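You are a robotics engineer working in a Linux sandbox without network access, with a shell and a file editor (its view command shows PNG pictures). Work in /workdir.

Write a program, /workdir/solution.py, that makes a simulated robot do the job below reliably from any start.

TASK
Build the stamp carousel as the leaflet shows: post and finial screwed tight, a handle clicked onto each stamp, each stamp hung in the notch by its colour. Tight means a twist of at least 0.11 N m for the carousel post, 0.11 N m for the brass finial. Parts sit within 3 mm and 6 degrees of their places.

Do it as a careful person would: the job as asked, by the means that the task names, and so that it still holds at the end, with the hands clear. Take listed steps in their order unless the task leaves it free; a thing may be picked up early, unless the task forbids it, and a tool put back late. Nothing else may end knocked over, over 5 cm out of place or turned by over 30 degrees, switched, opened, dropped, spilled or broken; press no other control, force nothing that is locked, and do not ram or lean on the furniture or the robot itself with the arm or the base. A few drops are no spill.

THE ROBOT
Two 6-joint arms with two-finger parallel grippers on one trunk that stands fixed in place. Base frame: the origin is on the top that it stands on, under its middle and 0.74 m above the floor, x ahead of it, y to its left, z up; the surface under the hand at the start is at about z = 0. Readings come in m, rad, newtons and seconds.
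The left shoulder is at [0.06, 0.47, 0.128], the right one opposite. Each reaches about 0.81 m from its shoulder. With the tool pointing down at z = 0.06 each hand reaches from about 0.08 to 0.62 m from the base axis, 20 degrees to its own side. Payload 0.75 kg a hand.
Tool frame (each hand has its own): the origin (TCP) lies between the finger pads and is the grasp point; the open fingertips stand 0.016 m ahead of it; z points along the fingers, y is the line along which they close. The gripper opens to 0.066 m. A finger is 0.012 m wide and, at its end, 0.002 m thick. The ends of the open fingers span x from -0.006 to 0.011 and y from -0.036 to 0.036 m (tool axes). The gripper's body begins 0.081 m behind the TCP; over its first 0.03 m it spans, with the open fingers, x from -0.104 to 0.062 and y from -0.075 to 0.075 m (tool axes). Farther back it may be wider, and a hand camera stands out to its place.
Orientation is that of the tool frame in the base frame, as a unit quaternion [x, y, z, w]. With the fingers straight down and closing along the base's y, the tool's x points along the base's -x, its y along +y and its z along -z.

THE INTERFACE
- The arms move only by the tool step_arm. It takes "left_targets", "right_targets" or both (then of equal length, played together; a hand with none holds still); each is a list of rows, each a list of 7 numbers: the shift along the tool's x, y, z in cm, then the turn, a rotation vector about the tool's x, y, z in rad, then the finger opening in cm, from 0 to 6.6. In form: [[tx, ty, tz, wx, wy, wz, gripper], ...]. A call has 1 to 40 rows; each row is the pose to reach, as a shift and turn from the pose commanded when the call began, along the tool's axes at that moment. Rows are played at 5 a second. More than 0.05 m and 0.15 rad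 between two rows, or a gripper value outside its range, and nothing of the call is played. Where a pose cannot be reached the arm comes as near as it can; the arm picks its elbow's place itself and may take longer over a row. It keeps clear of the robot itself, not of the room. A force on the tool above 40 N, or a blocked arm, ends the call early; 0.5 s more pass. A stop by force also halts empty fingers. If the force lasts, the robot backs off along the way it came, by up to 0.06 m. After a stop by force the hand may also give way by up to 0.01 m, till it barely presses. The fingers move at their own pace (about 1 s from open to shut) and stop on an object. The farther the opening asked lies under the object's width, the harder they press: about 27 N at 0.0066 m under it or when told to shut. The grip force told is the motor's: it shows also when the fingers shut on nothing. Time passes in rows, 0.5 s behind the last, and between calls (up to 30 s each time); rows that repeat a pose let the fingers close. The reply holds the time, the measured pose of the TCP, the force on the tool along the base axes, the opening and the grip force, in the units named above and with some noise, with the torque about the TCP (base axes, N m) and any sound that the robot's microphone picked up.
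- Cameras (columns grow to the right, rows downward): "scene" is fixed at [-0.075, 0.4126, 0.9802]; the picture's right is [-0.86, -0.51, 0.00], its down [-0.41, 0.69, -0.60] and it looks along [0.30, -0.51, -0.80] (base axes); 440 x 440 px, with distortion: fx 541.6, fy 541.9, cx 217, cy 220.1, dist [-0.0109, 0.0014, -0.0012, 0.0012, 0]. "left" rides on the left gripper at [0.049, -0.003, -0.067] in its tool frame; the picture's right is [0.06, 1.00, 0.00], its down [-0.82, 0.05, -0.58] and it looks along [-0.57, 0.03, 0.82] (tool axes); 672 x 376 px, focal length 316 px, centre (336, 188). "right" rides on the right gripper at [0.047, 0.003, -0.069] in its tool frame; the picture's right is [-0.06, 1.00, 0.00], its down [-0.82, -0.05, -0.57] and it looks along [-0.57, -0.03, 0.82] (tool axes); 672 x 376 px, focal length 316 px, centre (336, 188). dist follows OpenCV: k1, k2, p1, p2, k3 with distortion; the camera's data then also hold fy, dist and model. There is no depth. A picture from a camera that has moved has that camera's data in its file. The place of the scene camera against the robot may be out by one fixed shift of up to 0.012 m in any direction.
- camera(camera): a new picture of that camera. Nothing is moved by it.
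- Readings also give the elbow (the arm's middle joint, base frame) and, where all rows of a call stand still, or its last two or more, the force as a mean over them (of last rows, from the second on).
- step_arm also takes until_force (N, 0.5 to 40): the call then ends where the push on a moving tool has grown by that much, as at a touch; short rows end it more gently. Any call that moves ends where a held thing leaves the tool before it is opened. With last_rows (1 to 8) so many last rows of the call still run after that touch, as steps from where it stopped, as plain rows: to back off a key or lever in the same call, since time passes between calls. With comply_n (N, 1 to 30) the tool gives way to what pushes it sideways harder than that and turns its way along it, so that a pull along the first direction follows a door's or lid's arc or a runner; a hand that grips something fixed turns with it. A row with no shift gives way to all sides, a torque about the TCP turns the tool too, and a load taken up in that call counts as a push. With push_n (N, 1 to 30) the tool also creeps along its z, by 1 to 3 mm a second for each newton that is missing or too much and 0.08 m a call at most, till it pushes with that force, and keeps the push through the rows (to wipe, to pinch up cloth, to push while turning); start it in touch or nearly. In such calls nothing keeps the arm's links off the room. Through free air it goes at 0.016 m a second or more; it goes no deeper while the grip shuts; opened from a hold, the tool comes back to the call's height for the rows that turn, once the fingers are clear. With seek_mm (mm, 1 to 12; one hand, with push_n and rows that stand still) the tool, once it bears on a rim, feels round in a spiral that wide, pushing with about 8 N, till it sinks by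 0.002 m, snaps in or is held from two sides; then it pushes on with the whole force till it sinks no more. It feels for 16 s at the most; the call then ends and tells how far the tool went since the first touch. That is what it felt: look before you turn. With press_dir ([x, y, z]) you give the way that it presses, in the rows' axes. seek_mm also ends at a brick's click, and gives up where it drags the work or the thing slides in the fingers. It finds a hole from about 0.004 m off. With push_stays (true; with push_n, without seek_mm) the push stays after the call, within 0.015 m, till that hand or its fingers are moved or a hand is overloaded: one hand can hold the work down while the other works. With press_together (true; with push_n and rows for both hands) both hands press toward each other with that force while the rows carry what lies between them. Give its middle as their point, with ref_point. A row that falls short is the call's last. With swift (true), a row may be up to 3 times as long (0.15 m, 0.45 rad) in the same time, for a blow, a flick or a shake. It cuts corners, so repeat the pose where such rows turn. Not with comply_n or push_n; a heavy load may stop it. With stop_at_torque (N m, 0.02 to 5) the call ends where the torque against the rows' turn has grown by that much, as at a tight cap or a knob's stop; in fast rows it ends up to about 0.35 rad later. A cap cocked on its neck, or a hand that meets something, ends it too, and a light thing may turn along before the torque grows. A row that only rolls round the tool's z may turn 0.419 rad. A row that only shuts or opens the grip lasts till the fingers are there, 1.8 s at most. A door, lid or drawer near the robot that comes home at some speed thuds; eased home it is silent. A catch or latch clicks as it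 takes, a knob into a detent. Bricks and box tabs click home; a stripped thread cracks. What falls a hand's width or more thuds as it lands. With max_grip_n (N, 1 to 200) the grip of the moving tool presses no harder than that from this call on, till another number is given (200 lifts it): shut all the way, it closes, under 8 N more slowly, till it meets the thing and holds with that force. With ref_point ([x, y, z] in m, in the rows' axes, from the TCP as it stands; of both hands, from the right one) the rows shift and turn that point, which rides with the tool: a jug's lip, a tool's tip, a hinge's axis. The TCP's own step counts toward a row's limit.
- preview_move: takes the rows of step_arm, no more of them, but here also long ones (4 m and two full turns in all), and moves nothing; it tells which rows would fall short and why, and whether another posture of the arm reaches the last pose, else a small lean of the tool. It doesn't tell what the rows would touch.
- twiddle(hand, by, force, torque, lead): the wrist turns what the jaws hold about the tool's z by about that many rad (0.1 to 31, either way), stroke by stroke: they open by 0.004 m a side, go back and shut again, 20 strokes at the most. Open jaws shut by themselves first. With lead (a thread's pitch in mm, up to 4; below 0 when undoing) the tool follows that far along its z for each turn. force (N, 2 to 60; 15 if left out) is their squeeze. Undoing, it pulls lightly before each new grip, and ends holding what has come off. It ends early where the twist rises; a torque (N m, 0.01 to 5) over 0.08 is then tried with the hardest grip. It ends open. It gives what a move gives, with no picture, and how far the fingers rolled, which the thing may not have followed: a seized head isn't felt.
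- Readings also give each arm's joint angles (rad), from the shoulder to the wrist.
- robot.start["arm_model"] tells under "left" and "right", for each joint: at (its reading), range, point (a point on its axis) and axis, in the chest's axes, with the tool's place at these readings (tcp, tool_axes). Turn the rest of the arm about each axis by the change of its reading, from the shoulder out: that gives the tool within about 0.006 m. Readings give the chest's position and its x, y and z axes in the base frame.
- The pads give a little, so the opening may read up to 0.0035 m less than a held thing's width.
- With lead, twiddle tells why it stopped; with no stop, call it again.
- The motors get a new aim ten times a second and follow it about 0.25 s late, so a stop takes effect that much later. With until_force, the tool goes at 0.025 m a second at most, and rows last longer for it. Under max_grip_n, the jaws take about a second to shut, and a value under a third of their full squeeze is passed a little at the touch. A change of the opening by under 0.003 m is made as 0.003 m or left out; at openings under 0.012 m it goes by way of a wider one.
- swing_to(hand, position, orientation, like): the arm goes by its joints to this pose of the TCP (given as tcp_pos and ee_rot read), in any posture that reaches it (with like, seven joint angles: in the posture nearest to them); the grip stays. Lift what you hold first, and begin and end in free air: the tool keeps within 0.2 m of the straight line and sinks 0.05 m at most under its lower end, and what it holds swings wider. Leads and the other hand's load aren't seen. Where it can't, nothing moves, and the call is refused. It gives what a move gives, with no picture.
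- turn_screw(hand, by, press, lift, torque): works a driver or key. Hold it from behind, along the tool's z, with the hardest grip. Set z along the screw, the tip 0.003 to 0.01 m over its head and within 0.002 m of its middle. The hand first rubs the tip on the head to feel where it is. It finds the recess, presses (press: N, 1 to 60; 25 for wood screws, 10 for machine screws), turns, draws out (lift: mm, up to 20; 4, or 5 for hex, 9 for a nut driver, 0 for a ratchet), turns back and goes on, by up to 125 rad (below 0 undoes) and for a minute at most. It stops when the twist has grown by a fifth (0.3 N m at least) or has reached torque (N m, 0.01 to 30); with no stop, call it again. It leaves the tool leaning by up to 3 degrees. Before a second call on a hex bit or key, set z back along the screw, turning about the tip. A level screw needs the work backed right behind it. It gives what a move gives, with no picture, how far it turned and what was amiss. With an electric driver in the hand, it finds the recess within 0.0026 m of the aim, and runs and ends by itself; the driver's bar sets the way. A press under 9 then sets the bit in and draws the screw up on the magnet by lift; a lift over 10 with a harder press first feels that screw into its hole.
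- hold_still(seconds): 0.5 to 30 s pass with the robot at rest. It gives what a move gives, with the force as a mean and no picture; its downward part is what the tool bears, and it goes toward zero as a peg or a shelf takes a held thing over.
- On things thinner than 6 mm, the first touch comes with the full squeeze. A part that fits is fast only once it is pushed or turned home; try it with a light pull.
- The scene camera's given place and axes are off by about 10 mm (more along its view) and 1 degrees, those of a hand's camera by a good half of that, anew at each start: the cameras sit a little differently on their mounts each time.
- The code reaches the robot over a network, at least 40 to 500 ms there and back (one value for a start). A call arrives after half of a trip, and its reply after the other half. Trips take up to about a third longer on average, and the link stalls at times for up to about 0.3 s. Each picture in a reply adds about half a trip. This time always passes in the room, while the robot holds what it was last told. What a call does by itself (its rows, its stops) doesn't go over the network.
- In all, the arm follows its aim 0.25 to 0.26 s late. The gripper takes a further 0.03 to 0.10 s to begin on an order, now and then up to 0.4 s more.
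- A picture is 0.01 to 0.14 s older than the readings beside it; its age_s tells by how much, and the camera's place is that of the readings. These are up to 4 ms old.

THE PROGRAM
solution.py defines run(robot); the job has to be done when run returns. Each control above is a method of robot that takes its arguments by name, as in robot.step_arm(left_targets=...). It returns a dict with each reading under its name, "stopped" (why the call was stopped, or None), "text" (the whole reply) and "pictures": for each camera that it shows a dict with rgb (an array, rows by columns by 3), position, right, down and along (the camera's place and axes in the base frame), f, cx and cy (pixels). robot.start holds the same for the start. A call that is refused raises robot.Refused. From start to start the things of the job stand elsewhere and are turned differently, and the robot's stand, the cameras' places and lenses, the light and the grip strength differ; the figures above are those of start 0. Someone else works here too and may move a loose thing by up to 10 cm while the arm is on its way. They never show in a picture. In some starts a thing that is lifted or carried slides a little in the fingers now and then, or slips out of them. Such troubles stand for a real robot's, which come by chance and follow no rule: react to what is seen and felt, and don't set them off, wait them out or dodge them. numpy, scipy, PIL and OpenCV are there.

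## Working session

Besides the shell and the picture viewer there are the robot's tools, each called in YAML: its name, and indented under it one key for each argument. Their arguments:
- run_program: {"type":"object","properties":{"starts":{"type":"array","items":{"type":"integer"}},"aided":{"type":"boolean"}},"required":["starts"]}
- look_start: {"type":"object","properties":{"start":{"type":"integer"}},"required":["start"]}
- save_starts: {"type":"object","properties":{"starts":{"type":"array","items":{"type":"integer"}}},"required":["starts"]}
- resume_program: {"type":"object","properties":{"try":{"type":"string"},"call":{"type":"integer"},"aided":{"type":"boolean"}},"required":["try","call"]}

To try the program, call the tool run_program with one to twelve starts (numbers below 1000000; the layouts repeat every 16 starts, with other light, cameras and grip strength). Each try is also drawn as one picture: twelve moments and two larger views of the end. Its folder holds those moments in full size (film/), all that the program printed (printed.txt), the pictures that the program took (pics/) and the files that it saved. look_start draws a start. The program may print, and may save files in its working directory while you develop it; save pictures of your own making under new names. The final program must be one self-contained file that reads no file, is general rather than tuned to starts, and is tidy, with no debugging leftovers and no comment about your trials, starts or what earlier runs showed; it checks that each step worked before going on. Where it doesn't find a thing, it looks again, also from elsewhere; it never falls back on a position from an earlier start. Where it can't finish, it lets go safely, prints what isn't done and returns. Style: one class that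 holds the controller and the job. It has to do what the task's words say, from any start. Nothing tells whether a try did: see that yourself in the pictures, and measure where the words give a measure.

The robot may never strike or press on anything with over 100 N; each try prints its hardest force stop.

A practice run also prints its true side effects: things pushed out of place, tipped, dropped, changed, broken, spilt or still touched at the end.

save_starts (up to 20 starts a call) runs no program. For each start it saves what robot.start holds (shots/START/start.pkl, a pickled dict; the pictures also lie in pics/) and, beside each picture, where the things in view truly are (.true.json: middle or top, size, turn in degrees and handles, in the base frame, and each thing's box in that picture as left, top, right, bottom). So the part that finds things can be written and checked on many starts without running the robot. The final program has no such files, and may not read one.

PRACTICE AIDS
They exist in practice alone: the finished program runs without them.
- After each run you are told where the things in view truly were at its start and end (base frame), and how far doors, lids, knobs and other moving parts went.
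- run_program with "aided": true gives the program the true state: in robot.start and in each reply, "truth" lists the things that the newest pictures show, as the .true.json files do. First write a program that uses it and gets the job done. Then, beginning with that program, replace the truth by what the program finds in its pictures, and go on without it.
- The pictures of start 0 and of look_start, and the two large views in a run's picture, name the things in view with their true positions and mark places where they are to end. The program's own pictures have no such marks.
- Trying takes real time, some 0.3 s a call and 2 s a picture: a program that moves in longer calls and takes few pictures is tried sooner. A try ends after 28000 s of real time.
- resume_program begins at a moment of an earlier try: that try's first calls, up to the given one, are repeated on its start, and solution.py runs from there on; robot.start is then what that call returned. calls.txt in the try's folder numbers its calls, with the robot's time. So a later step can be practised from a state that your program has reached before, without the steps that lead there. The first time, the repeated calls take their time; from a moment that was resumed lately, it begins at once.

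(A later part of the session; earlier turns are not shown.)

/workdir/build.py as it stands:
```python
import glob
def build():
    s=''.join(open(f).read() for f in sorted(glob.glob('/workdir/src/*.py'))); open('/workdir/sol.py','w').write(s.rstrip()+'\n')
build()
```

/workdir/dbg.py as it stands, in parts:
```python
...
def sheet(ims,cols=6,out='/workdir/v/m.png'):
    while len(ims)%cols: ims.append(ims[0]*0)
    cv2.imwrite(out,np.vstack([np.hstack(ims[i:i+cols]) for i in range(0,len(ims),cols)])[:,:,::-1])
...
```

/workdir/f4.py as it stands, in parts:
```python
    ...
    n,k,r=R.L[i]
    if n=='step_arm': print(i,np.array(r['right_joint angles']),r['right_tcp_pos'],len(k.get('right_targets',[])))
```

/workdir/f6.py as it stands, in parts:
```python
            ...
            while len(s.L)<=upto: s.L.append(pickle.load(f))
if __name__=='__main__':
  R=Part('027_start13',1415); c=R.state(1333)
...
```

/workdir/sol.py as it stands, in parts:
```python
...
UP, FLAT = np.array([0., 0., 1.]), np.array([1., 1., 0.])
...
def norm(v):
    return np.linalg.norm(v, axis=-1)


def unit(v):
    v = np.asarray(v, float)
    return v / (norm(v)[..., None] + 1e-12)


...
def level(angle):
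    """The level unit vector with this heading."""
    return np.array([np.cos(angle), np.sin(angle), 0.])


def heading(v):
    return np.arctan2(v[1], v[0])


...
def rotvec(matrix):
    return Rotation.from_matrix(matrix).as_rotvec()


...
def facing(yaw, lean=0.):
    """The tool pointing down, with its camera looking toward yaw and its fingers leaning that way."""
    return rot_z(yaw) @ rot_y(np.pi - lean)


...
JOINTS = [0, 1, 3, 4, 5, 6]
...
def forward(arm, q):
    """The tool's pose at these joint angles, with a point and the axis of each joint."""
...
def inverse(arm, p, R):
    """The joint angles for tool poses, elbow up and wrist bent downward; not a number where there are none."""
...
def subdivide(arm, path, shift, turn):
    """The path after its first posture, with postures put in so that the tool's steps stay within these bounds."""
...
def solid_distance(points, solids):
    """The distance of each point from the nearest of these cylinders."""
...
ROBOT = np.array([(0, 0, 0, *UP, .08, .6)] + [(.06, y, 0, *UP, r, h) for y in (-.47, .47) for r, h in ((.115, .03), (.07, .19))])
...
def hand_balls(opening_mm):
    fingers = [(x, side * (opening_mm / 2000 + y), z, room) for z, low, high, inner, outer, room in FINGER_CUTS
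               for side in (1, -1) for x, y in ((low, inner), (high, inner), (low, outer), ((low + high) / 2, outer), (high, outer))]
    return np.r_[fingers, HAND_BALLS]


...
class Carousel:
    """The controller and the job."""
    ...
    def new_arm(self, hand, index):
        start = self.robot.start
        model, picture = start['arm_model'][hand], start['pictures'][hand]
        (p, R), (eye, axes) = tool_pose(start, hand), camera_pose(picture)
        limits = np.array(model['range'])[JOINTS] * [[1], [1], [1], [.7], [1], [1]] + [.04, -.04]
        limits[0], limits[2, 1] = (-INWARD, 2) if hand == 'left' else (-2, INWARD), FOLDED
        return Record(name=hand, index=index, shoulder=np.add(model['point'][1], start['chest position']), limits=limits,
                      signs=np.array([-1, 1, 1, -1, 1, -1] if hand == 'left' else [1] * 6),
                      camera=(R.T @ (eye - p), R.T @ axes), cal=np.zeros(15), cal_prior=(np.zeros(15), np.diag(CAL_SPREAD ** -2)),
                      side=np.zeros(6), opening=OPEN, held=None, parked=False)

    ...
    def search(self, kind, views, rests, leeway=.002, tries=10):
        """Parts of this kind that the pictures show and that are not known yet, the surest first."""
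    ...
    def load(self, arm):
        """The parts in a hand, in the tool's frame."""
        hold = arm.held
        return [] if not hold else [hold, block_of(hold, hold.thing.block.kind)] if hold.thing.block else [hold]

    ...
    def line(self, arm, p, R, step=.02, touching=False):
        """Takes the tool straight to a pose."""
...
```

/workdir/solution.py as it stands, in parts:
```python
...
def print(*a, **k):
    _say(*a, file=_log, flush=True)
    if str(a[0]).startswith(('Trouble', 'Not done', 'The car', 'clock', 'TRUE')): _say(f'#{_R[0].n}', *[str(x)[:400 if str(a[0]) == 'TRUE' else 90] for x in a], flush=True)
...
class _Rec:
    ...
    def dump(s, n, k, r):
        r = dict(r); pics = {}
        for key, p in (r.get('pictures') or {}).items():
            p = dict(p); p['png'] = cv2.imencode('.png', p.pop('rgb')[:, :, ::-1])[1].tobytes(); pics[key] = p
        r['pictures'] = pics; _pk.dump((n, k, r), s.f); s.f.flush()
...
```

```bash
cd /workdir; python3 build.py; cp sol.py solution.py; cat >> solution.py <<'E'


def run(robot):
    import pickle
    c = Carousel(robot); rng = np.random.default_rng(int(1e4 * robot.start['right_tcp_pos'][0]) + int(1e4 * abs(robot.start['left_contact_force'][0]))); out = []
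    arm = c.right
    arm.limits = np.array(robot.start['arm_model']['right']['range'])[JOINTS] + [.03, -.03]
    start = forward(arm, arm.q)
    while len(out) < 450:
        if rng.random() < .7: p = arm.shoulder * FLAT + level(rng.uniform(-.6, 1.9)) * rng.uniform(.11, .22)
        else: p = level(rng.uniform(-1.6, .9)) * rng.uniform(.09, .24)
        p = p + UP * rng.choice([.016, .02, .03, .055, .075, .13])
        R = facing(rng.uniform(-np.pi, np.pi), rng.uniform(-1, 1) * rng.choice([0, .5, 1.1]))
        q = inverse(arm, p, R)
        if np.isnan(q[0]) or abs(q[5]) > 2.8 or abs(q[3]) > 1.3 or q[4] < .35: continue
        high = inverse(arm, p + UP * .08 + unit((p - arm.shoulder) * FLAT) * .04, R)
        if np.isnan(high[0]): continue
        chains = [forward(arm, x) for x in subdivide(arm, [arm.q, high, q], .1, .35)]
        rows = [[*map(float, np.r_[(ch.p - start.p) @ start.R * 100, rotvec(start.R.T @ ch.R)]), 3.2] for ch in chains]
        try: text = robot.preview_move(right_targets=rows)['text']
        except robot.Refused as e: text = 'REFUSED ' + str(e)
        out.append((p, R, q, len(rows), text))
    pickle.dump((out, robot.start['arm_model']), open('probe.pkl', 'wb'))
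    print(len(out))
E
```

```text
(no output)
```

run_program:
  starts: [15,8,3]
  aided: true

```text
start 15: the program ran to its end; ended at 69 s after 450 calls; force stops 0; side effects: none; picture: runs/028_start15/film.png
truly, at the start (base frame, m): carousel foot middle [0.105, -0.16, 0.019], turned 177.0 degrees; carousel wheel middle [0.37, -0.342, 0.012], turned -3.0 degrees; red stamp block middle [0.359, -0.184, 0.015], turned -17.0 degrees; yellow stamp block middle [0.55, 0.065, 0.015], turned -146.0 degrees; green stamp block middle [0.238, -0.197, 0.015], turned -65.0 degrees; blue stamp block middle [0.288, 0.141, 0.015], turned 38.0 degrees; purple stamp block middle [0.109, 0.01, 0.015], turned 149.0 degrees; pink stamp block middle [0.262, -0.096, 0.015], turned 4.0 degrees; carousel post middle [0.219, -0.316, 0.053], turned 66.0 degrees; brass finial middle [0.13, -0.367, 0.014], turned -161.0 degrees; stamp handle middle [0.331, 0.108, 0.011], turned -96.0 degrees; stamp handle middle [0.286, 0.005, 0.012], turned -21.0 degrees; stamp handle middle [0.354, -0.103, 0.011], turned 48.0 degrees; stamp handle middle [0.404, 0.114, 0.012], turned 137.0 degrees; stamp handle middle [0.437, 0.048, 0.022], turned 111.0 degrees; stamp handle middle [0.419, -0.109, 0.011], turned -121.0 degrees
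truly, at the end (base frame, m): carousel foot middle [0.105, -0.16, 0.019], turned 177.0 degrees; carousel wheel middle [0.37, -0.342, 0.012], turned -3.0 degrees; red stamp block middle [0.359, -0.184, 0.015], turned -17.0 degrees; yellow stamp block middle [0.55, 0.065, 0.015], turned -146.0 degrees; green stamp block middle [0.238, -0.197, 0.015], turned -65.0 degrees; blue stamp block middle [0.288, 0.141, 0.015], turned 38.0 degrees; purple stamp block middle [0.109, 0.01, 0.015], turned 149.0 degrees; pink stamp block middle [0.262, -0.096, 0.015], turned 4.0 degrees; carousel post middle [0.219, -0.316, 0.053], turned 66.0 degrees; brass finial middle [0.13, -0.367, 0.014], turned -161.0 degrees; stamp handle middle [0.331, 0.108, 0.011], turned -96.0 degrees; stamp handle middle [0.286, 0.005, 0.012], turned -21.0 degrees; stamp handle middle [0.354, -0.103, 0.011], turned 48.0 degrees; stamp handle middle [0.404, 0.114, 0.012], turned 137.0 degrees; stamp handle middle [0.437, 0.048, 0.022], turned 111.0 degrees; stamp handle middle [0.419, -0.109, 0.011], turned -121.0 degrees
450

start 8: the program ran to its end; ended at 84 s after 450 calls; force stops 0; side effects: none; picture: runs/028_start8/film.png
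truly, at the start (base frame, m): carousel foot middle [0.31, -0.251, 0.019], turned 0.0 degrees; carousel wheel middle [0.402, -0.497, 0.012], turned 53.0 degrees; red stamp block middle [0.306, -0.149, 0.015], turned -70.0 degrees; yellow stamp block middle [0.234, 0.046, 0.015], turned 115.0 degrees; green stamp block middle [0.074, -0.143, 0.015], turned -138.0 degrees; blue stamp block middle [0.288, -0.064, 0.015], turned -32.0 degrees; purple stamp block middle [0.21, -0.343, 0.015], turned -170.0 degrees; pink stamp block middle [0.169, -0.161, 0.015], turned 11.0 degrees; carousel post middle [0.24, -0.405, 0.053], turned 101.0 degrees; brass finial middle [0.204, -0.49, 0.014], turned 118.0 degrees; stamp handle middle [0.388, 0.023, 0.016], turned -135.0 degrees; stamp handle middle [0.404, -0.022, 0.038], turned 77.0 degrees; stamp handle middle [0.379, -0.089, 0.021], turned -73.0 degrees; stamp handle middle [0.51, -0.003, 0.019], turned -10.0 degrees; stamp handle middle [0.462, -0.036, 0.038], turned 77.0 degrees; stamp handle middle [0.458, -0.189, 0.012], turned 154.0 degrees
truly, at the end (base frame, m): carousel foot middle [0.31, -0.251, 0.019], turned 0.0 degrees; carousel wheel middle [0.402, -0.497, 0.012], turned 53.0 degrees; red stamp block middle [0.306, -0.149, 0.015], turned -70.0 degrees; yellow stamp block middle [0.234, 0.046, 0.015], turned 115.0 degrees; green stamp block middle [0.074, -0.143, 0.015], turned -138.0 degrees; blue stamp block middle [0.288, -0.064, 0.015], turned -32.0 degrees; purple stamp block middle [0.21, -0.343, 0.015], turned -170.0 degrees; pink stamp block middle [0.169, -0.161, 0.015], turned 11.0 degrees; carousel post middle [0.24, -0.405, 0.053], turned 101.0 degrees; brass finial middle [0.204, -0.49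, 0.014], turned 118.0 degrees; stamp handle middle [0.388, 0.023, 0.016], turned -135.0 degrees; stamp handle middle [0.404, -0.022, 0.038], turned 77.0 degrees; stamp handle middle [0.379, -0.089, 0.021], turned -73.0 degrees; stamp handle middle [0.51, -0.003, 0.019], turned -10.0 degrees; stamp handle middle [0.462, -0.036, 0.038], turned 77.0 degrees; stamp handle middle [0.458, -0.189, 0.012], turned 154.0 degrees
450

start 3: the program ran to its end; ended at 118 s after 450 calls; force stops 0; side effects: none; picture: runs/028_start3/film.png
truly, at the start (base frame, m): carousel foot middle [0.357, -0.179, 0.019], turned -93.0 degrees; carousel wheel middle [0.355, -0.38, 0.012], turned -45.0 degrees; red stamp block middle [0.282, 0.123, 0.015], turned 125.0 degrees; yellow stamp block middle [0.341, 0.059, 0.015], turned 76.0 degrees; blue stamp block middle [0.172, -0.173, 0.015], turned -10.0 degrees; pink stamp block middle [0.479, -0.154, 0.015], turned 9.0 degrees; carousel post middle [0.181, -0.26, 0.053], turned 66.0 degrees; brass finial middle [0.083, -0.303, 0.014], turned 61.0 degrees; stamp handle middle [0.423, 0.116, 0.016], turned 1.0 degrees; stamp handle middle [0.428, 0.045, 0.021], turned 84.0 degrees; stamp handle middle [0.412, -0.035, 0.022], turned -42.0 degrees; stamp handle middle [0.485, 0.201, 0.011], turned 120.0 degrees; stamp handle middle [0.506, 0.005, 0.016], turned -55.0 degrees; stamp handle middle [0.518, -0.027, 0.016], turned 19.0 degrees; peg board middle [0.448, 0.023, 0.009], turned -87.0 degrees; letter u block middle [0.265, 0.255, 0.012], turned -88.0 degrees
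truly, at the end (base frame, m): carousel foot middle [0.357, -0.179, 0.019], turned -93.0 degrees; carousel wheel middle [0.355, -0.38, 0.012], turned -45.0 degrees; red stamp block middle [0.282, 0.123, 0.015], turned 125.0 degrees; yellow stamp block middle [0.341, 0.059, 0.015], turned 76.0 degrees; blue stamp block middle [0.172, -0.173, 0.015], turned -10.0 degrees; pink stamp block middle [0.479, -0.154, 0.015], turned 9.0 degrees; carousel post middle [0.181, -0.26, 0.053], turned 66.0 degrees; brass finial middle [0.083, -0.303, 0.014], turned 61.0 degrees; stamp handle middle [0.423, 0.116, 0.016], turned 1.0 degrees; stamp handle middle [0.428, 0.045, 0.021], turned 84.0 degrees; stamp handle middle [0.412, -0.035, 0.022], turned -42.0 degrees; stamp handle middle [0.485, 0.201, 0.011], turned 120.0 degrees; stamp handle middle [0.506, 0.005, 0.016], turned -55.0 degrees; stamp handle middle [0.518, -0.027, 0.016], turned 19.0 degrees; peg board middle [0.448, 0.023, 0.009], turned -87.0 degrees; letter u block middle [0.265, 0.255, 0.012], turned -88.0 degrees
450
```

```bash
cd /workdir; cat > f11.py <<'E'
from rp import *
import re,collections
np.set_printoptions(precision=2)
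D=[]
for s in (15,8,3):
    out,model=pickle.load(open(f'runs/028_start{s}/probe.pkl','rb')); D+=out
arm=Record(shoulder=np.array([.06,-.47,.128]))
if __name__=='__main__':
  print(model['right']['range'])
  k=collections.Counter(re.sub(r'[-0-9.]+','N',t)[:170] for *_,t in D)
  for t,n in k.most_common(8): print(n,t)
  print([t for *_,t in D if 'body' in t][:2])
E
python3 f11.py
```

```text
[[-3.05433, 3.05433], [-1.81514, 1.22173], [0.0, 0.0], [0.03491, 3.10669], [-3.05433, 3.05433], [-1.8326, 2.19911], [-3.05433, 3.05433]]
521 every row is in reach
158 right hand would fall short: row N (row N: the arm would meet the robot's body; short by N m and N rad; no clear posture reaches the last pose from here)
122 right hand would fall short: row N, N (row N: the arm would meet the robot's body; short by N m and N rad; no clear posture reaches the last pose from here; it does with 
120 right hand would fall short: row N (row N: the arm would meet the robot's body; short by N m and N rad; no clear posture reaches the last pose from here; it does with the
72 right hand would fall short: row N, N, N (row N: the arm would meet the robot's body; short by N m and N rad; no clear posture reaches the last pose from here; it does wi
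66 right hand would fall short: row N, N, N (row N: the arm would meet the robot's body; short by N m and N rad; no clear posture reaches the last pose from here)
44 right hand would fall short: row N, N, N, N (row N: the arm would meet the robot's body; short by N m and N rad; no clear posture reaches the last pose from here)
20 right hand would fall short: row N, N, N, N (row N: the arm would meet the robot's body; short by N m and N rad; no clear posture reaches the last pose from here; it does
["right hand would fall short: row 7, 8 (row 7: the arm would meet the robot's body; short by 0.013 m and 0.052 rad; no clear posture reaches the last pose from here; it does with the tool turned by [-0.122, 0.209, -0.087] rad about the base axes)", "right hand would fall short: row 9, 10, 11, 12 (row 9: the arm would meet the robot's body; short by 0.043 m and 0.244 rad; no clear posture reaches the last pose from here)"]
```

```bash
cd /workdir; cat > f12.py <<'E'
from f11 import *
rows=[]
for p,R,q,n,t in D:
    if t.startswith('REF'): continue
    m=re.search(r'fall short: row ([0-9, ]+)',t); bad=bool(m) and str(n) in m.group(1).replace(' ','').split(',')
    ch=forward(arm,q); b=hand_balls(32); P=ch.p+b[:,:3]@ch.R.T
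    tips=ch.p+ch.R[:,2]*.016
    rows.append(dict(bad=bad,q=q,p=p,R=R,P=P,r=b[:,3],ch=ch,rad=norm((tips-arm.shoulder)*FLAT),tz=tips[2],radT=norm(p*FLAT),t=t,low=(P[:,2]-b[:,3]).min()))
def plot(sel,fx,fy,xr,yr,title):
    im=np.full((480,640,3),255,np.uint8)
    for k in np.linspace(0,1,11):
        cv2.line(im,(int(k*639),0),(int(k*639),480),(225,225,225)); cv2.line(im,(0,int(k*479)),(640,int(k*479)),(225,225,225))
        cv2.putText(im,f'{xr[0]+k*(xr[1]-xr[0]):.2f}',(int(k*639)-12,476),0,.35,(0,0,0)); cv2.putText(im,f'{yr[1]-k*(yr[1]-yr[0]):.2f}',(0,int(k*479)+4),0,.35,(0,0,0))
    for d in rows:
        if sel(d): cv2.circle(im,(int((fx(d)-xr[0])/(xr[1]-xr[0])*639),int((yr[1]-fy(d))/(yr[1]-yr[0])*479)),3,(255,0,0) if d['bad'] else (0,160,0),-1)
    cv2.putText(im,title,(60,14),0,.5,(0,0,0)); return im
if __name__=='__main__':
  base=lambda d:d['rad']<.25 and d['radT']>.24
  j=lambda:np.random.uniform(-.003,.003)
  sheet([plot(base,lambda d:d['rad'],lambda d:d['q'][2],(.08,.24),(2,3),'tip radius / elbow'),
   plot(lambda d:base(d) and d['q'][2]<2.58,lambda d:d['rad'],lambda d:d['tz']+j(),(.08,.24),(-.01,.14),'tip radius / tip z, elbow<2.58'),
   plot(lambda d:base(d) and d['q'][2]<2.58 and d['tz']<.04,lambda d:d['rad'],lambda d:heading(d['p']-arm.shoulder),(.08,.24),(-.6,1.9),'tip radius / azimuth, low'),
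   plot(lambda d:base(d) and d['rad']>.17,lambda d:d['q'][2],lambda d:d['q'][4],(2,3),(.3,2.3),'elbow / wrist, rad>.17'),
   plot(lambda d:d['radT']<.25 and d['rad']>.22,lambda d:solid_distance(d['P'],ROBOT[:1]).min() if 0 else (solid_distance(d['P'],ROBOT[:1])-d['r']).min(),lambda d:d['q'][0],(-.08,.12),(.9,1.9),'gap to trunk / swing'),
   plot(lambda d:d['radT']<.25 and d['rad']>.22,lambda d:(solid_distance(np.r_[d['P'],np.linspace(d['ch'].points[2],d['ch'].points[3],8)],ROBOT[:1])-np.r_[d['r'],[.04]*8]).min(),lambda d:d['q'][0],(-.08,.12),(.9,1.9),'gap incl forearm / swing')],3)
E
python3 f12.py
```

```text
(no output)
```

View /workdir/v/m.png

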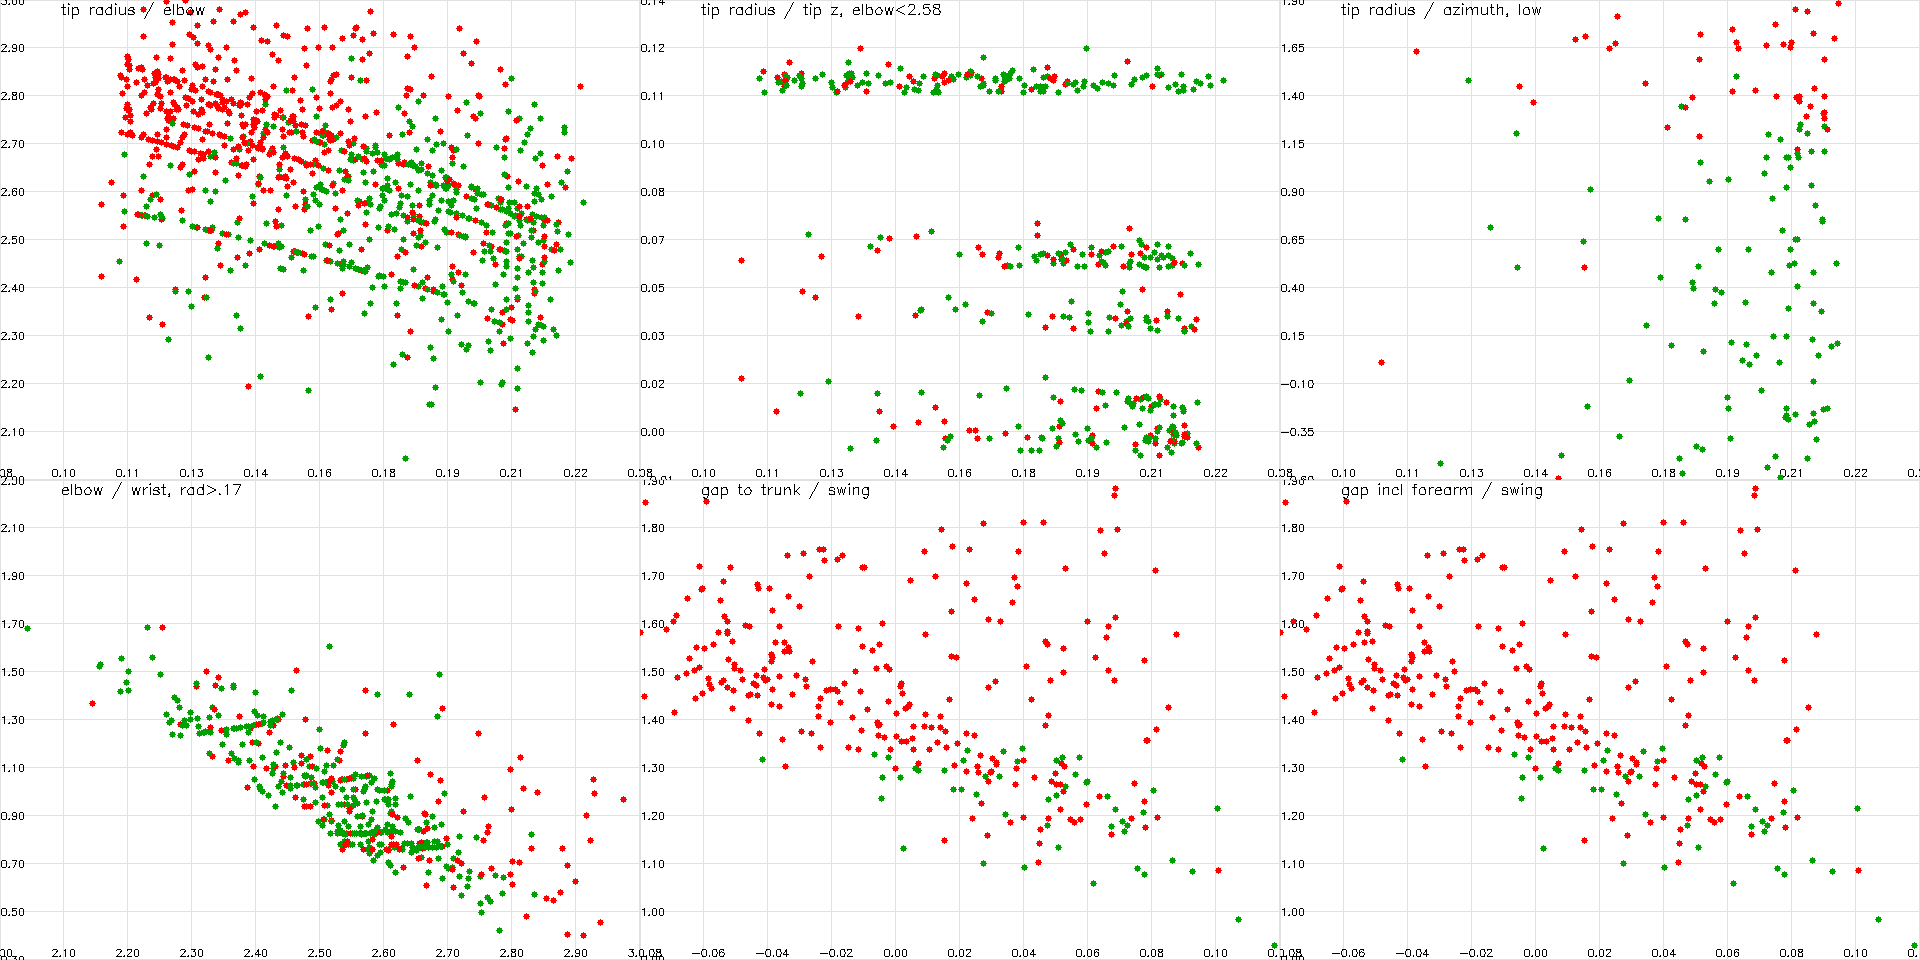

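```bash
cd /workdir && ls && wc -l src/*.py && cat src/a_head.py src/b_arm.py src/c_parts.py
```

```text
__pycache__
an1.py
an2.py
an3.pkl
an3.py
an4.py
an5.py
an6.py
an7.pkl
an7.py
an8.py
an9.py
build.py
cs.py
ctl.py
d1.py
d10.py
d2.py
d3.pkl
d3.py
d4.pkl
d4.py
d5.py
d6.py
d7.py
d8.py
d9.py
dbg.py
dev.py
e1.py
e2.py
e3.py
e4.py
e5.py
e6.py
e7.py
e8.py
ed.py
exp.py
f1.py
f10.py
f11.py
f12.py
f2.py
f3.py
f4.py
f5.py
f6.py
f7.py
f8.py
f9.py
g1.py
kin.py
lg.sh
lint.py
mk.py
mont.py
p1.py
pics
pp.sh
replay.py
rp.py
runs
shots
sol.py
solution.py
src
src_026
src_old
start0
t1.py
t2.py
t3.py
t4.py
t5.py
t6.py
t7.py
t8.py
t9.py
tr.py
trace.txt
v
vis.py
    82 src/a_head.py
   105 src/b_arm.py
   144 src/c_parts.py
   242 src/d_vision.py
    67 src/e_world.py
    50 src/f_class.py
   230 src/g_see.py
   102 src/h_room.py
   125 src/i_plan.py
   130 src/j_move.py
   115 src/k_look.py
   281 src/l_hand.py
   197 src/m_job.py
  1870 total
"""Builds the stamp carousel: post, wheel and finial onto the foot, then a handle onto each stamp and the stamp into its notch.

All parts are turned bodies, so one outline fit finds them in the pictures of the hand cameras. The same fits calibrate the
arms and the cameras' mounts as the job goes on. Lengths are in metres and angles in radians unless a table says otherwise.
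"""
from functools import lru_cache, partial
from types import SimpleNamespace as Record

import cv2
import numpy as np
from scipy.spatial.transform import Rotation

cv2.setNumThreads(1)
UP, FLAT = np.array([0., 0., 1.]), np.array([1., 1., 0.])
NOWHERE = -UP    # the place of a part that is not on the table


def mm(values, columns=None):
    values = np.array(values, float) / 1000
    return values.reshape(-1, columns) if columns else values


def norm(v):
    return np.linalg.norm(v, axis=-1)


def unit(v):
    v = np.asarray(v, float)
    return v / (norm(v)[..., None] + 1e-12)


def cross(a, b):
    return a[..., [1, 2, 0]] * b[..., [2, 0, 1]] - a[..., [2, 0, 1]] * b[..., [1, 2, 0]]


def among(thing, things):
    return any(thing is other for other in things)


def level(angle):
    """The level unit vector with this heading."""
    return np.array([np.cos(angle), np.sin(angle), 0.])


def heading(v):
    return np.arctan2(v[1], v[0])


def across(axis):
    """Two unit vectors at right angles to the axis and to each other; the first is level."""
    first = unit(cross(UP, axis)) if abs(axis[2]) < .95 else unit(cross(np.array([0., 1., 0.]), axis))
    return np.array([first, cross(axis, first)])


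def rotation(vector):
    return cv2.Rodrigues(np.asarray(vector, float))[0]


def rotvec(matrix):
    return Rotation.from_matrix(matrix).as_rotvec()


def turning(first, second):
    """The least rotation that takes the first direction to the second."""
    normal = cross(first, second)
    return rotation(unit(normal if norm(normal) > 1e-6 else across(first)[0]) * np.arctan2(norm(normal), first @ second))


def rot_y(angle):
    c, s = np.cos(angle), np.sin(angle)
    return np.array([[c, 0, s], [0, 1, 0], [-s, 0, c]])


def rot_z(angle):
    c, s = np.cos(angle), np.sin(angle)
    return np.array([[c, -s, 0], [s, c, 0], [0, 0, 1]])


def facing(yaw, lean=0.):
    """The tool pointing down, with its camera looking toward yaw and its fingers leaning that way."""
    return rot_z(yaw) @ rot_y(np.pi - lean)


# ---------------------------------------------------------------------------------------------------------------- the arms

JOINTS = [0, 1, 3, 4, 5, 6]
UPPER_ARM, FOREARM, HAND = np.array([.06, 0, .30]), .30, .20
REACH = norm(UPPER_ARM) + FOREARM
SAG = np.radians([0, -.226, -.145, -1.28, -.615, 0])    # how far each joint trails its aim, per N m of the arm's weight
GIVE = np.radians([.16, .14, .16, .65, .38, .55])       # the same per N m of a load on the tool
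OPEN = .066
INWARD, FOLDED = 1.32, 2.58    # how far an arm may swing toward the trunk, and fold its elbow, and stay clear of the robot
# Where the cameras look over the table from, and where the arms wait: x, y, z of the tool, then heading and lean in degrees.
SURVEY = {
    'left': [(.35, .25, .22, -20, -10), (.36, .07, .20, 30, -10), (.33, .08, .21, -15, 15), (.37, .14, .22, -70, -10),
             (.27, .09, .22, -120, -10), (.20, .24, .22, -100, -10), (.29, .28, .22, -150, -10)],
    'right': [(.36, -.25, .22, -80, -10), (.22, -.40, .22, -20, -10), (.31, -.36, .21, 10, 15), (.24, -.13, .22, -20, -10),
              (.33, -.14, .21, 10, 15), (.33, -.14, .22, 60, -10), (.27, -.10, .22, 120, -10), (.25, -.12, .22, -160, -10),
              (.29, -.37, .22, 150, -10)]}
REST = {'left': (.30, .40, .24, -20, 0), 'right': (.30, -.42, .24, 10, 0)}


def forward(arm, q):
    """The tool's pose at these joint angles, with a point and the axis of each joint."""
    base = rot_z(q[0])
    elbow = arm.shoulder + base @ rot_y(q[1]) @ UPPER_ARM
    fore = base @ rot_y(q[1] + q[2])
    wrist = elbow + fore[:, 2] * FOREARM
    rolled = fore @ rot_z(q[3])
    tool = rolled @ rot_y(q[4]) @ rot_z(q[5])
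    return Record(p=wrist + tool[:, 2] * HAND, R=tool, points=np.array([arm.shoulder, arm.shoulder, elbow, wrist, wrist, wrist]),
                  axes=np.array([UP, base[:, 1], base[:, 1], fore[:, 2], rolled[:, 1], tool[:, 2]]))


def inverse(arm, p, R):
    """The joint angles for tool poses, elbow up and wrist bent downward; not a number where there are none."""
    x, y, z = (p - R[..., 2] * HAND - arm.shoulder).T
    radial, upper = np.hypot(x, y), REACH - FOREARM
    span = np.hypot(radial, z)
    span = np.where((span > .1) & (span < REACH - .004), span, np.nan)
    slope, swing = np.arctan2(radial, z), np.arctan2(y, x)
    shoulder = slope - np.arccos((span ** 2 + upper ** 2 - FOREARM ** 2) / (2 * span * upper)) - np.arctan2(UPPER_ARM[0], UPPER_ARM[2])
    fore = slope + np.arccos((span ** 2 + FOREARM ** 2 - upper ** 2) / (2 * span * FOREARM))
    c, s, cf, sf = np.cos(swing), np.sin(swing), np.cos(fore), np.sin(fore)
    M = (np.array([[cf * c, -s, sf * c], [cf * s, c, sf * s], [-sf, 0 * c, cf]]).T @ R).T
    wrist = np.arctan2(M[2, 1], M[2, 0]), np.arccos(np.clip(M[2, 2], -1, 1)), np.arctan2(M[1, 2], -M[0, 2])
    q = np.array([swing, shoulder, fore - shoulder, *wrist]).T
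    readings = q - arm.cal[:6]
    return np.where(((readings > arm.limits[:, 0]) & (readings < arm.limits[:, 1])).all(-1, keepdims=True), q, np.nan)


def weight(chain):
    """The torque of the arm's own weight on each joint."""
    P = chain.points
    masses = np.array([.8, .7, .6])
    centres = np.array([(P[1] + P[2]) / 2, (P[2] + P[3]) / 2, P[3] + chain.R[:, 2] * .09])
    torque = np.zeros(6)
    for joint, link in ((1, 0), (2, 1), (3, 2), (4, 2)):
        moment = masses[link:] @ (centres[link:] - P[joint])
        torque[joint] = 9.81 * (moment[0] * chain.axes[joint, 1] - moment[1] * chain.axes[joint, 0])
    return torque


def slack(arm, q):
    """How far each joint trails its aim: the part due to weight, and the part due to friction (either way)."""
    load = weight(forward(arm, q))
    return load * SAG, np.radians([.13, .143 + .126 * abs(load[1]), .38, .115, .17, .1])


def bend(arm, load):
    """True joint angles minus their readings under this load, as calibrated."""
    return arm.cal[:6] + load * arm.cal[[12, 12, 13, 14, 14, 14]]


def true_chain(arm, q):
    return forward(arm, q + bend(arm, weight(forward(arm, q))))


def solve(arm, p, R):
    """The joint readings at which the tool truly has this pose, or None."""
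    q = inverse(arm, p, R)
    return None if np.isnan(q[0]) else q - bend(arm, weight(forward(arm, q)))


def subdivide(arm, path, shift, turn):
    """The path after its first posture, with postures put in so that the tool's steps stay within these bounds."""
    steps = []
    for first, last in zip(path, path[1:]):
        chains = [forward(arm, q) for q in np.linspace(first, last, 9 if abs(last - first).max() > .15 else 2)]
        need = max(max(norm(a.p - b.p) / shift, norm(rotvec(a.R.T @ b.R)) / turn) for a, b in zip(chains, chains[1:]))
        steps += list(np.linspace(first, last, int(need * (len(chains) - 1)) + 2)[1:])
    return steps


def station(arm, pose, twist=0.):
    yaw, lean = np.radians(pose[3:])
    return solve(arm, np.array(pose[:3]), facing(yaw + twist, lean))


def tool_pose(reply, hand):
    return np.array(reply[hand + '_tcp_pos']), Rotation.from_quat(reply[hand + '_ee_rot']).as_matrix()


def camera_pose(picture):
    axes = np.array([picture['right'], picture['down'], picture['along']]).T
    return np.array(picture['position']), Rotation.from_matrix(axes).as_matrix()


# --------------------------------------------------------------------------------------------------------------- the parts

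# Hue in degrees, chroma and brightness of each material, as: none below, full from, full up to, none above.
PAINT = {'red': ((-10, -3, 13, 19), (.12, .3, 9, 9), (40, 80, 999, 999)),
         'yellow': ((46, 52, 64, 74), (.16, .4, 9, 9), (70, 140, 999, 999)),
         'green': ((85, 105, 145, 160), (.25, .4, 9, 9), (25, 50, 999, 999)),
         'blue': ((190, 203, 232, 245), (.12, .3, 9, 9), (30, 60, 999, 999)),
         'purple': ((-105, -92, -55, -42), (.1, .28, 9, 9), (30, 60, 999, 999)),
         'pink': ((-62, -45, 12, 26), (.0, .06, .75, .95), (30, 60, 999, 999)),
         'brass': ((32, 39, 57, 66), (.45, .8, 9, 9), (20, 40, 999, 999)),
         'beech': ((29, 36, 58, 66), (.14, .26, .95, 1.2), (60, 110, 999, 999)),
         'walnut': ((10, 17, 29, 35), (.18, .36, 1.2, 1.5), (12, 25, 180, 230)),
         'black': ((-120, -100, 70, 95), (-1, 0, .32, .45), (-1, 0, 115, 210))}
COLOURS = ('red', 'yellow', 'green', 'blue', 'purple', 'pink')    # the leaflet's order, anticlockwise round the wheel
BOARD_TOP, BLOCK_TOP = .010, .0197
# Heights above the table at which a part meets the pin that it goes onto, comes to rest on it, and ends when it is home.
FITS = {'post': mm([38, 31.2, 26]), 'wheel': mm([132, 96, 96]), 'finial': mm([132, 126.5, 120]), 'handle': mm([29, 20.7, 19.7])}
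PITCH = {'post': .00125, 'finial': .001}
DOT = mm([34.3, 0, 6])                     # where the middle of a colour dot lies on the wheel
NOTCH = mm([59, 0, 66.8])                  # where the handle of a hung stamp stands, from the foot's middle
HOVER = .008                               # how far above that it slides in
SPIRAL = np.array([0 * UP] * 2 + [level(angle) for angle in np.radians([0, 120, 240, 60, 180, 300])])    # where a fit is tried


def part(paint, profile, solids, core, rests, grasp, width):
    """Lengths in mm, angles in degrees.
    profile: radius and height of its outline; solids: radius, bottom and top of the cylinders that stand for it;
    core: radius and height of its thickest piece; rests: height of the core and tilt in the ways that it may come to rest;
    grasp: the height at which it is taken from above, from the side, and where on the pads (x, and back from the tips);
    width: least and most opening when held."""
    solids = mm(solids, 3)
    ring = np.array([level(a) for a in np.arange(6) * np.pi / 3])
    cuts = [(r, z) for r, low, high in solids if r > .004 for z in np.linspace(low, high, int((high - low) / .016) + 3)[1:-1]]
    rims = [r * level(a) + UP * z for r, low, high in solids for z in (low, high) for a in np.linspace(0, 6.28, 4 + int(r / .004))[1:]]
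    return Record(paint=paint, profile=mm(profile, 2), solids=solids, core=mm(core), grasp=mm(grasp), width=mm(width),
                  rests=[(z / 1000, np.radians(tilt)) for z, tilt in rests], rims=np.array(rims),
                  inside=np.concatenate([ring * r * .7 + UP * z for r, z in cuts]),
                  outside=np.concatenate([ring * (r * 1.15 + .005) + UP * z for r, z in cuts]))


PARTS = {
    'foot': part('black', [0, 0, 60, 0, 60, 6, 58, 7.5, 15.5, 15, 12, 26, 4, 26, 4, 37, 3, 38, 0, 38],
                 [60, 0, 8, 38, 8, 13, 14, 13, 26, 4, 26, 38], (45, 9), [(9, 0)], (33.5, 33.5, 3, 5), (3.5, 10)),
    'post': part('brass', [0, 0, 12, 0, 12, 14, 9, 14, 9, 66, 13, 66, 13, 70, 5, 70, 5, 93, 4, 94, 3, 94, 3, 105, 2, 106, 0, 106],
                 [12, 0, 14, 9, 14, 66, 13, 66, 70, 4.5, 70, 106], (11, 50), [(50, 0), (12.5, 89)], (51, 42, 1, 6), (16, 25)),
    'wheel': part('beech', [0, 0, 75.3, 0, 75.3, 8, 15, 8, 15, 24, 0, 24],
                  [75, 0, 8, 15, 8, 24], (55, 6), [(6, 0)], (17, 17, 2.5, 6), (25, 31)),
    'finial': part('brass', [0, 0, 12.4, 0, 12.4, 11.5, 10.8, 18, 6.7, 23, 1.5, 27, 0, 27],
                   [12.4, 0, 18, 7, 18, 27], (12.4, 11), [(11, 0), (12.4, 90)], (9, 8, 1.5, 5.5), (20, 26)),
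    'handle': part('walnut', [0, 0, 10, 0, 10, 11, 4.5, 16, 4.5, 35.2, 11.8, 35.2, 12.5, 39.6, 12.5, 46.8, 10.1, 52, 4.3, 56, 0, 56],
                   [10, 0, 13, 4.5, 13, 35, 12.5, 35, 54], (12.5, 44),
                   [(44, 0), (54, 0), (63.7, 0), (12.5, 86), (22.5, 86), (12.5, 100), (22.5, 72)], (43.2, 43.2, 3, 6.5), (17, 27)),
    **{colour: part(colour, [0, 0, 16.7, 0, 16.7, 2, 18, 2, 18, 19, 17, 19.7, 0, 19.7], [18, 0, 19.7, 3.5, 19.7, 29], (18, 12),
                    [(12, 0), (22, 0), (18, 90)], (11.5, 11, 3, 7), (31, 37)) for colour in COLOURS},
    'hub': Record(paint='beech', profile=mm([0, 6, 15, 6, 15, 24, 0, 24], 2), solids=mm([15, 6, 24], 3), core=mm([15, 6])),
    **{colour + ' dot': Record(paint=colour, profile=mm([0, -.01, 8, -.01, 8, 0, 0, 0], 2), solids=[], core=mm([8, 0])) for colour in COLOURS}}


def ramp(x, knots):
    return np.clip(np.minimum((x - knots[0]) / (knots[1] - knots[0]), (knots[3] - x) / (knots[3] - knots[2] + 1e-6)), 0, 1)


def tint(rgb):
    """The colour apart from its brightness, as a complex number."""
    logs = np.log(rgb.astype(np.float32) + 6)
    return logs[..., 0] - (logs[..., 1] + logs[..., 2]) / 2 + .866j * (logs[..., 1] - logs[..., 2])


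def shades(rgb):
    """Hue in degrees, chroma and brightness."""
    colour = tint(rgb)
    return np.angle(colour, deg=True), abs(colour), np.maximum(np.maximum(rgb[..., 0], rgb[..., 1]), rgb[..., 2]).astype(np.float32)


def likeness(paint, rgb, leeway=0):
    """How well these pixels fit a material, from 0 to 1. Dark ones, which take on the hue of what lies near, are given leeway."""
    hues, chromas, values = PAINT[paint]
    hue, chroma, value = shades(rgb)
    middle = (hues[1] + hues[2]) / 2
    off = (hue - middle + 180) % 360 - 180
    by_hue = ramp(middle + off - np.sign(off) * np.minimum(abs(off), leeway * ramp(value, (-1, 0, 100, 170))), hues)
    if paint == 'black':
        by_hue = np.maximum(by_hue, np.clip(2 - chroma / .06, 0, 1))
    return by_hue * ramp(chroma, chromas) * ramp(value, values)


def bare(arm, rgb):
    """Whether these pixels show the mat, by its tint in this arm's camera."""
    change = (tint(rgb) - arm.mat) * np.exp(-2.1j)
    return (change.real > -.065) & (abs(change) < .2)


def solids_of(things):
    """Rows of base point, axis, radius and length."""
    rows = [(*(thing.o + thing.a * low), *thing.a, r, high - low) for thing in things for r, low, high in PARTS[thing.kind].solids]
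    return np.array(rows).reshape(-1, 8)


def core_of(thing):
    return thing.o + thing.a * PARTS[thing.kind].core[1]


def top_of(thing):
    return thing.o[2] + (PARTS[thing.kind].rims @ turning(UP, thing.a)[2]).max()


def notch_of(colour):
    return rot_z(COLOURS.index(colour) * np.pi / 3) @ NOTCH


def upright(thing):
    return thing.a[2] > .97


def solid_distance(points, solids):
    """The distance of each point from the nearest of these cylinders."""
    if not len(solids):
        return np.full(len(points), 1.)
    base, axis, radius, length = solids[:, :3], solids[:, 3:6], solids[:, 6], solids[:, 7]
    along = points @ axis.T - (base * axis).sum(1)
    squared = (points ** 2).sum(1)[:, None] - 2 * points @ base.T + (base ** 2).sum(1)
    out, over = np.sqrt(np.maximum(squared - along ** 2, 0)) - radius, abs(along - length / 2) - length / 2
    return np.where((out > 0) & (over > 0), np.hypot(out, over), np.maximum(out, over)).min(1)


def box_distance(points, box):
    excess = abs((points - box.centre) @ box.axes) - box.half
    return norm(np.maximum(excess, 0)) + np.minimum(excess.max(1), 0)


def hidden(points, eye, solids, margin=.001):
    """Whether one of these cylinders stands between each point and the eye."""
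    base, axis, radius, length = solids[:, :3], solids[:, 3:6], solids[:, 6] + margin, solids[:, 7]
    sight = eye - points
    along, rate = points @ axis.T - (base * axis).sum(1), sight @ axis.T + 1e-12
    a = (sight ** 2).sum(1)[:, None] - rate ** 2 + 1e-12
    b = (points * sight).sum(1)[:, None] - sight @ base.T - along * rate
    c = (points ** 2).sum(1)[:, None] - 2 * points @ base.T + (base ** 2).sum(1) - along ** 2 - radius ** 2
    root = np.sqrt(np.maximum(b * b - a * c, 0))
    bottom, top = -along / rate, (length - along) / rate
    enter = np.maximum(np.maximum((-b - root) / a, np.minimum(bottom, top)), .02)
    return (enter < np.minimum(np.minimum((-b + root) / a, np.maximum(bottom, top)), 1)).any(1)
```

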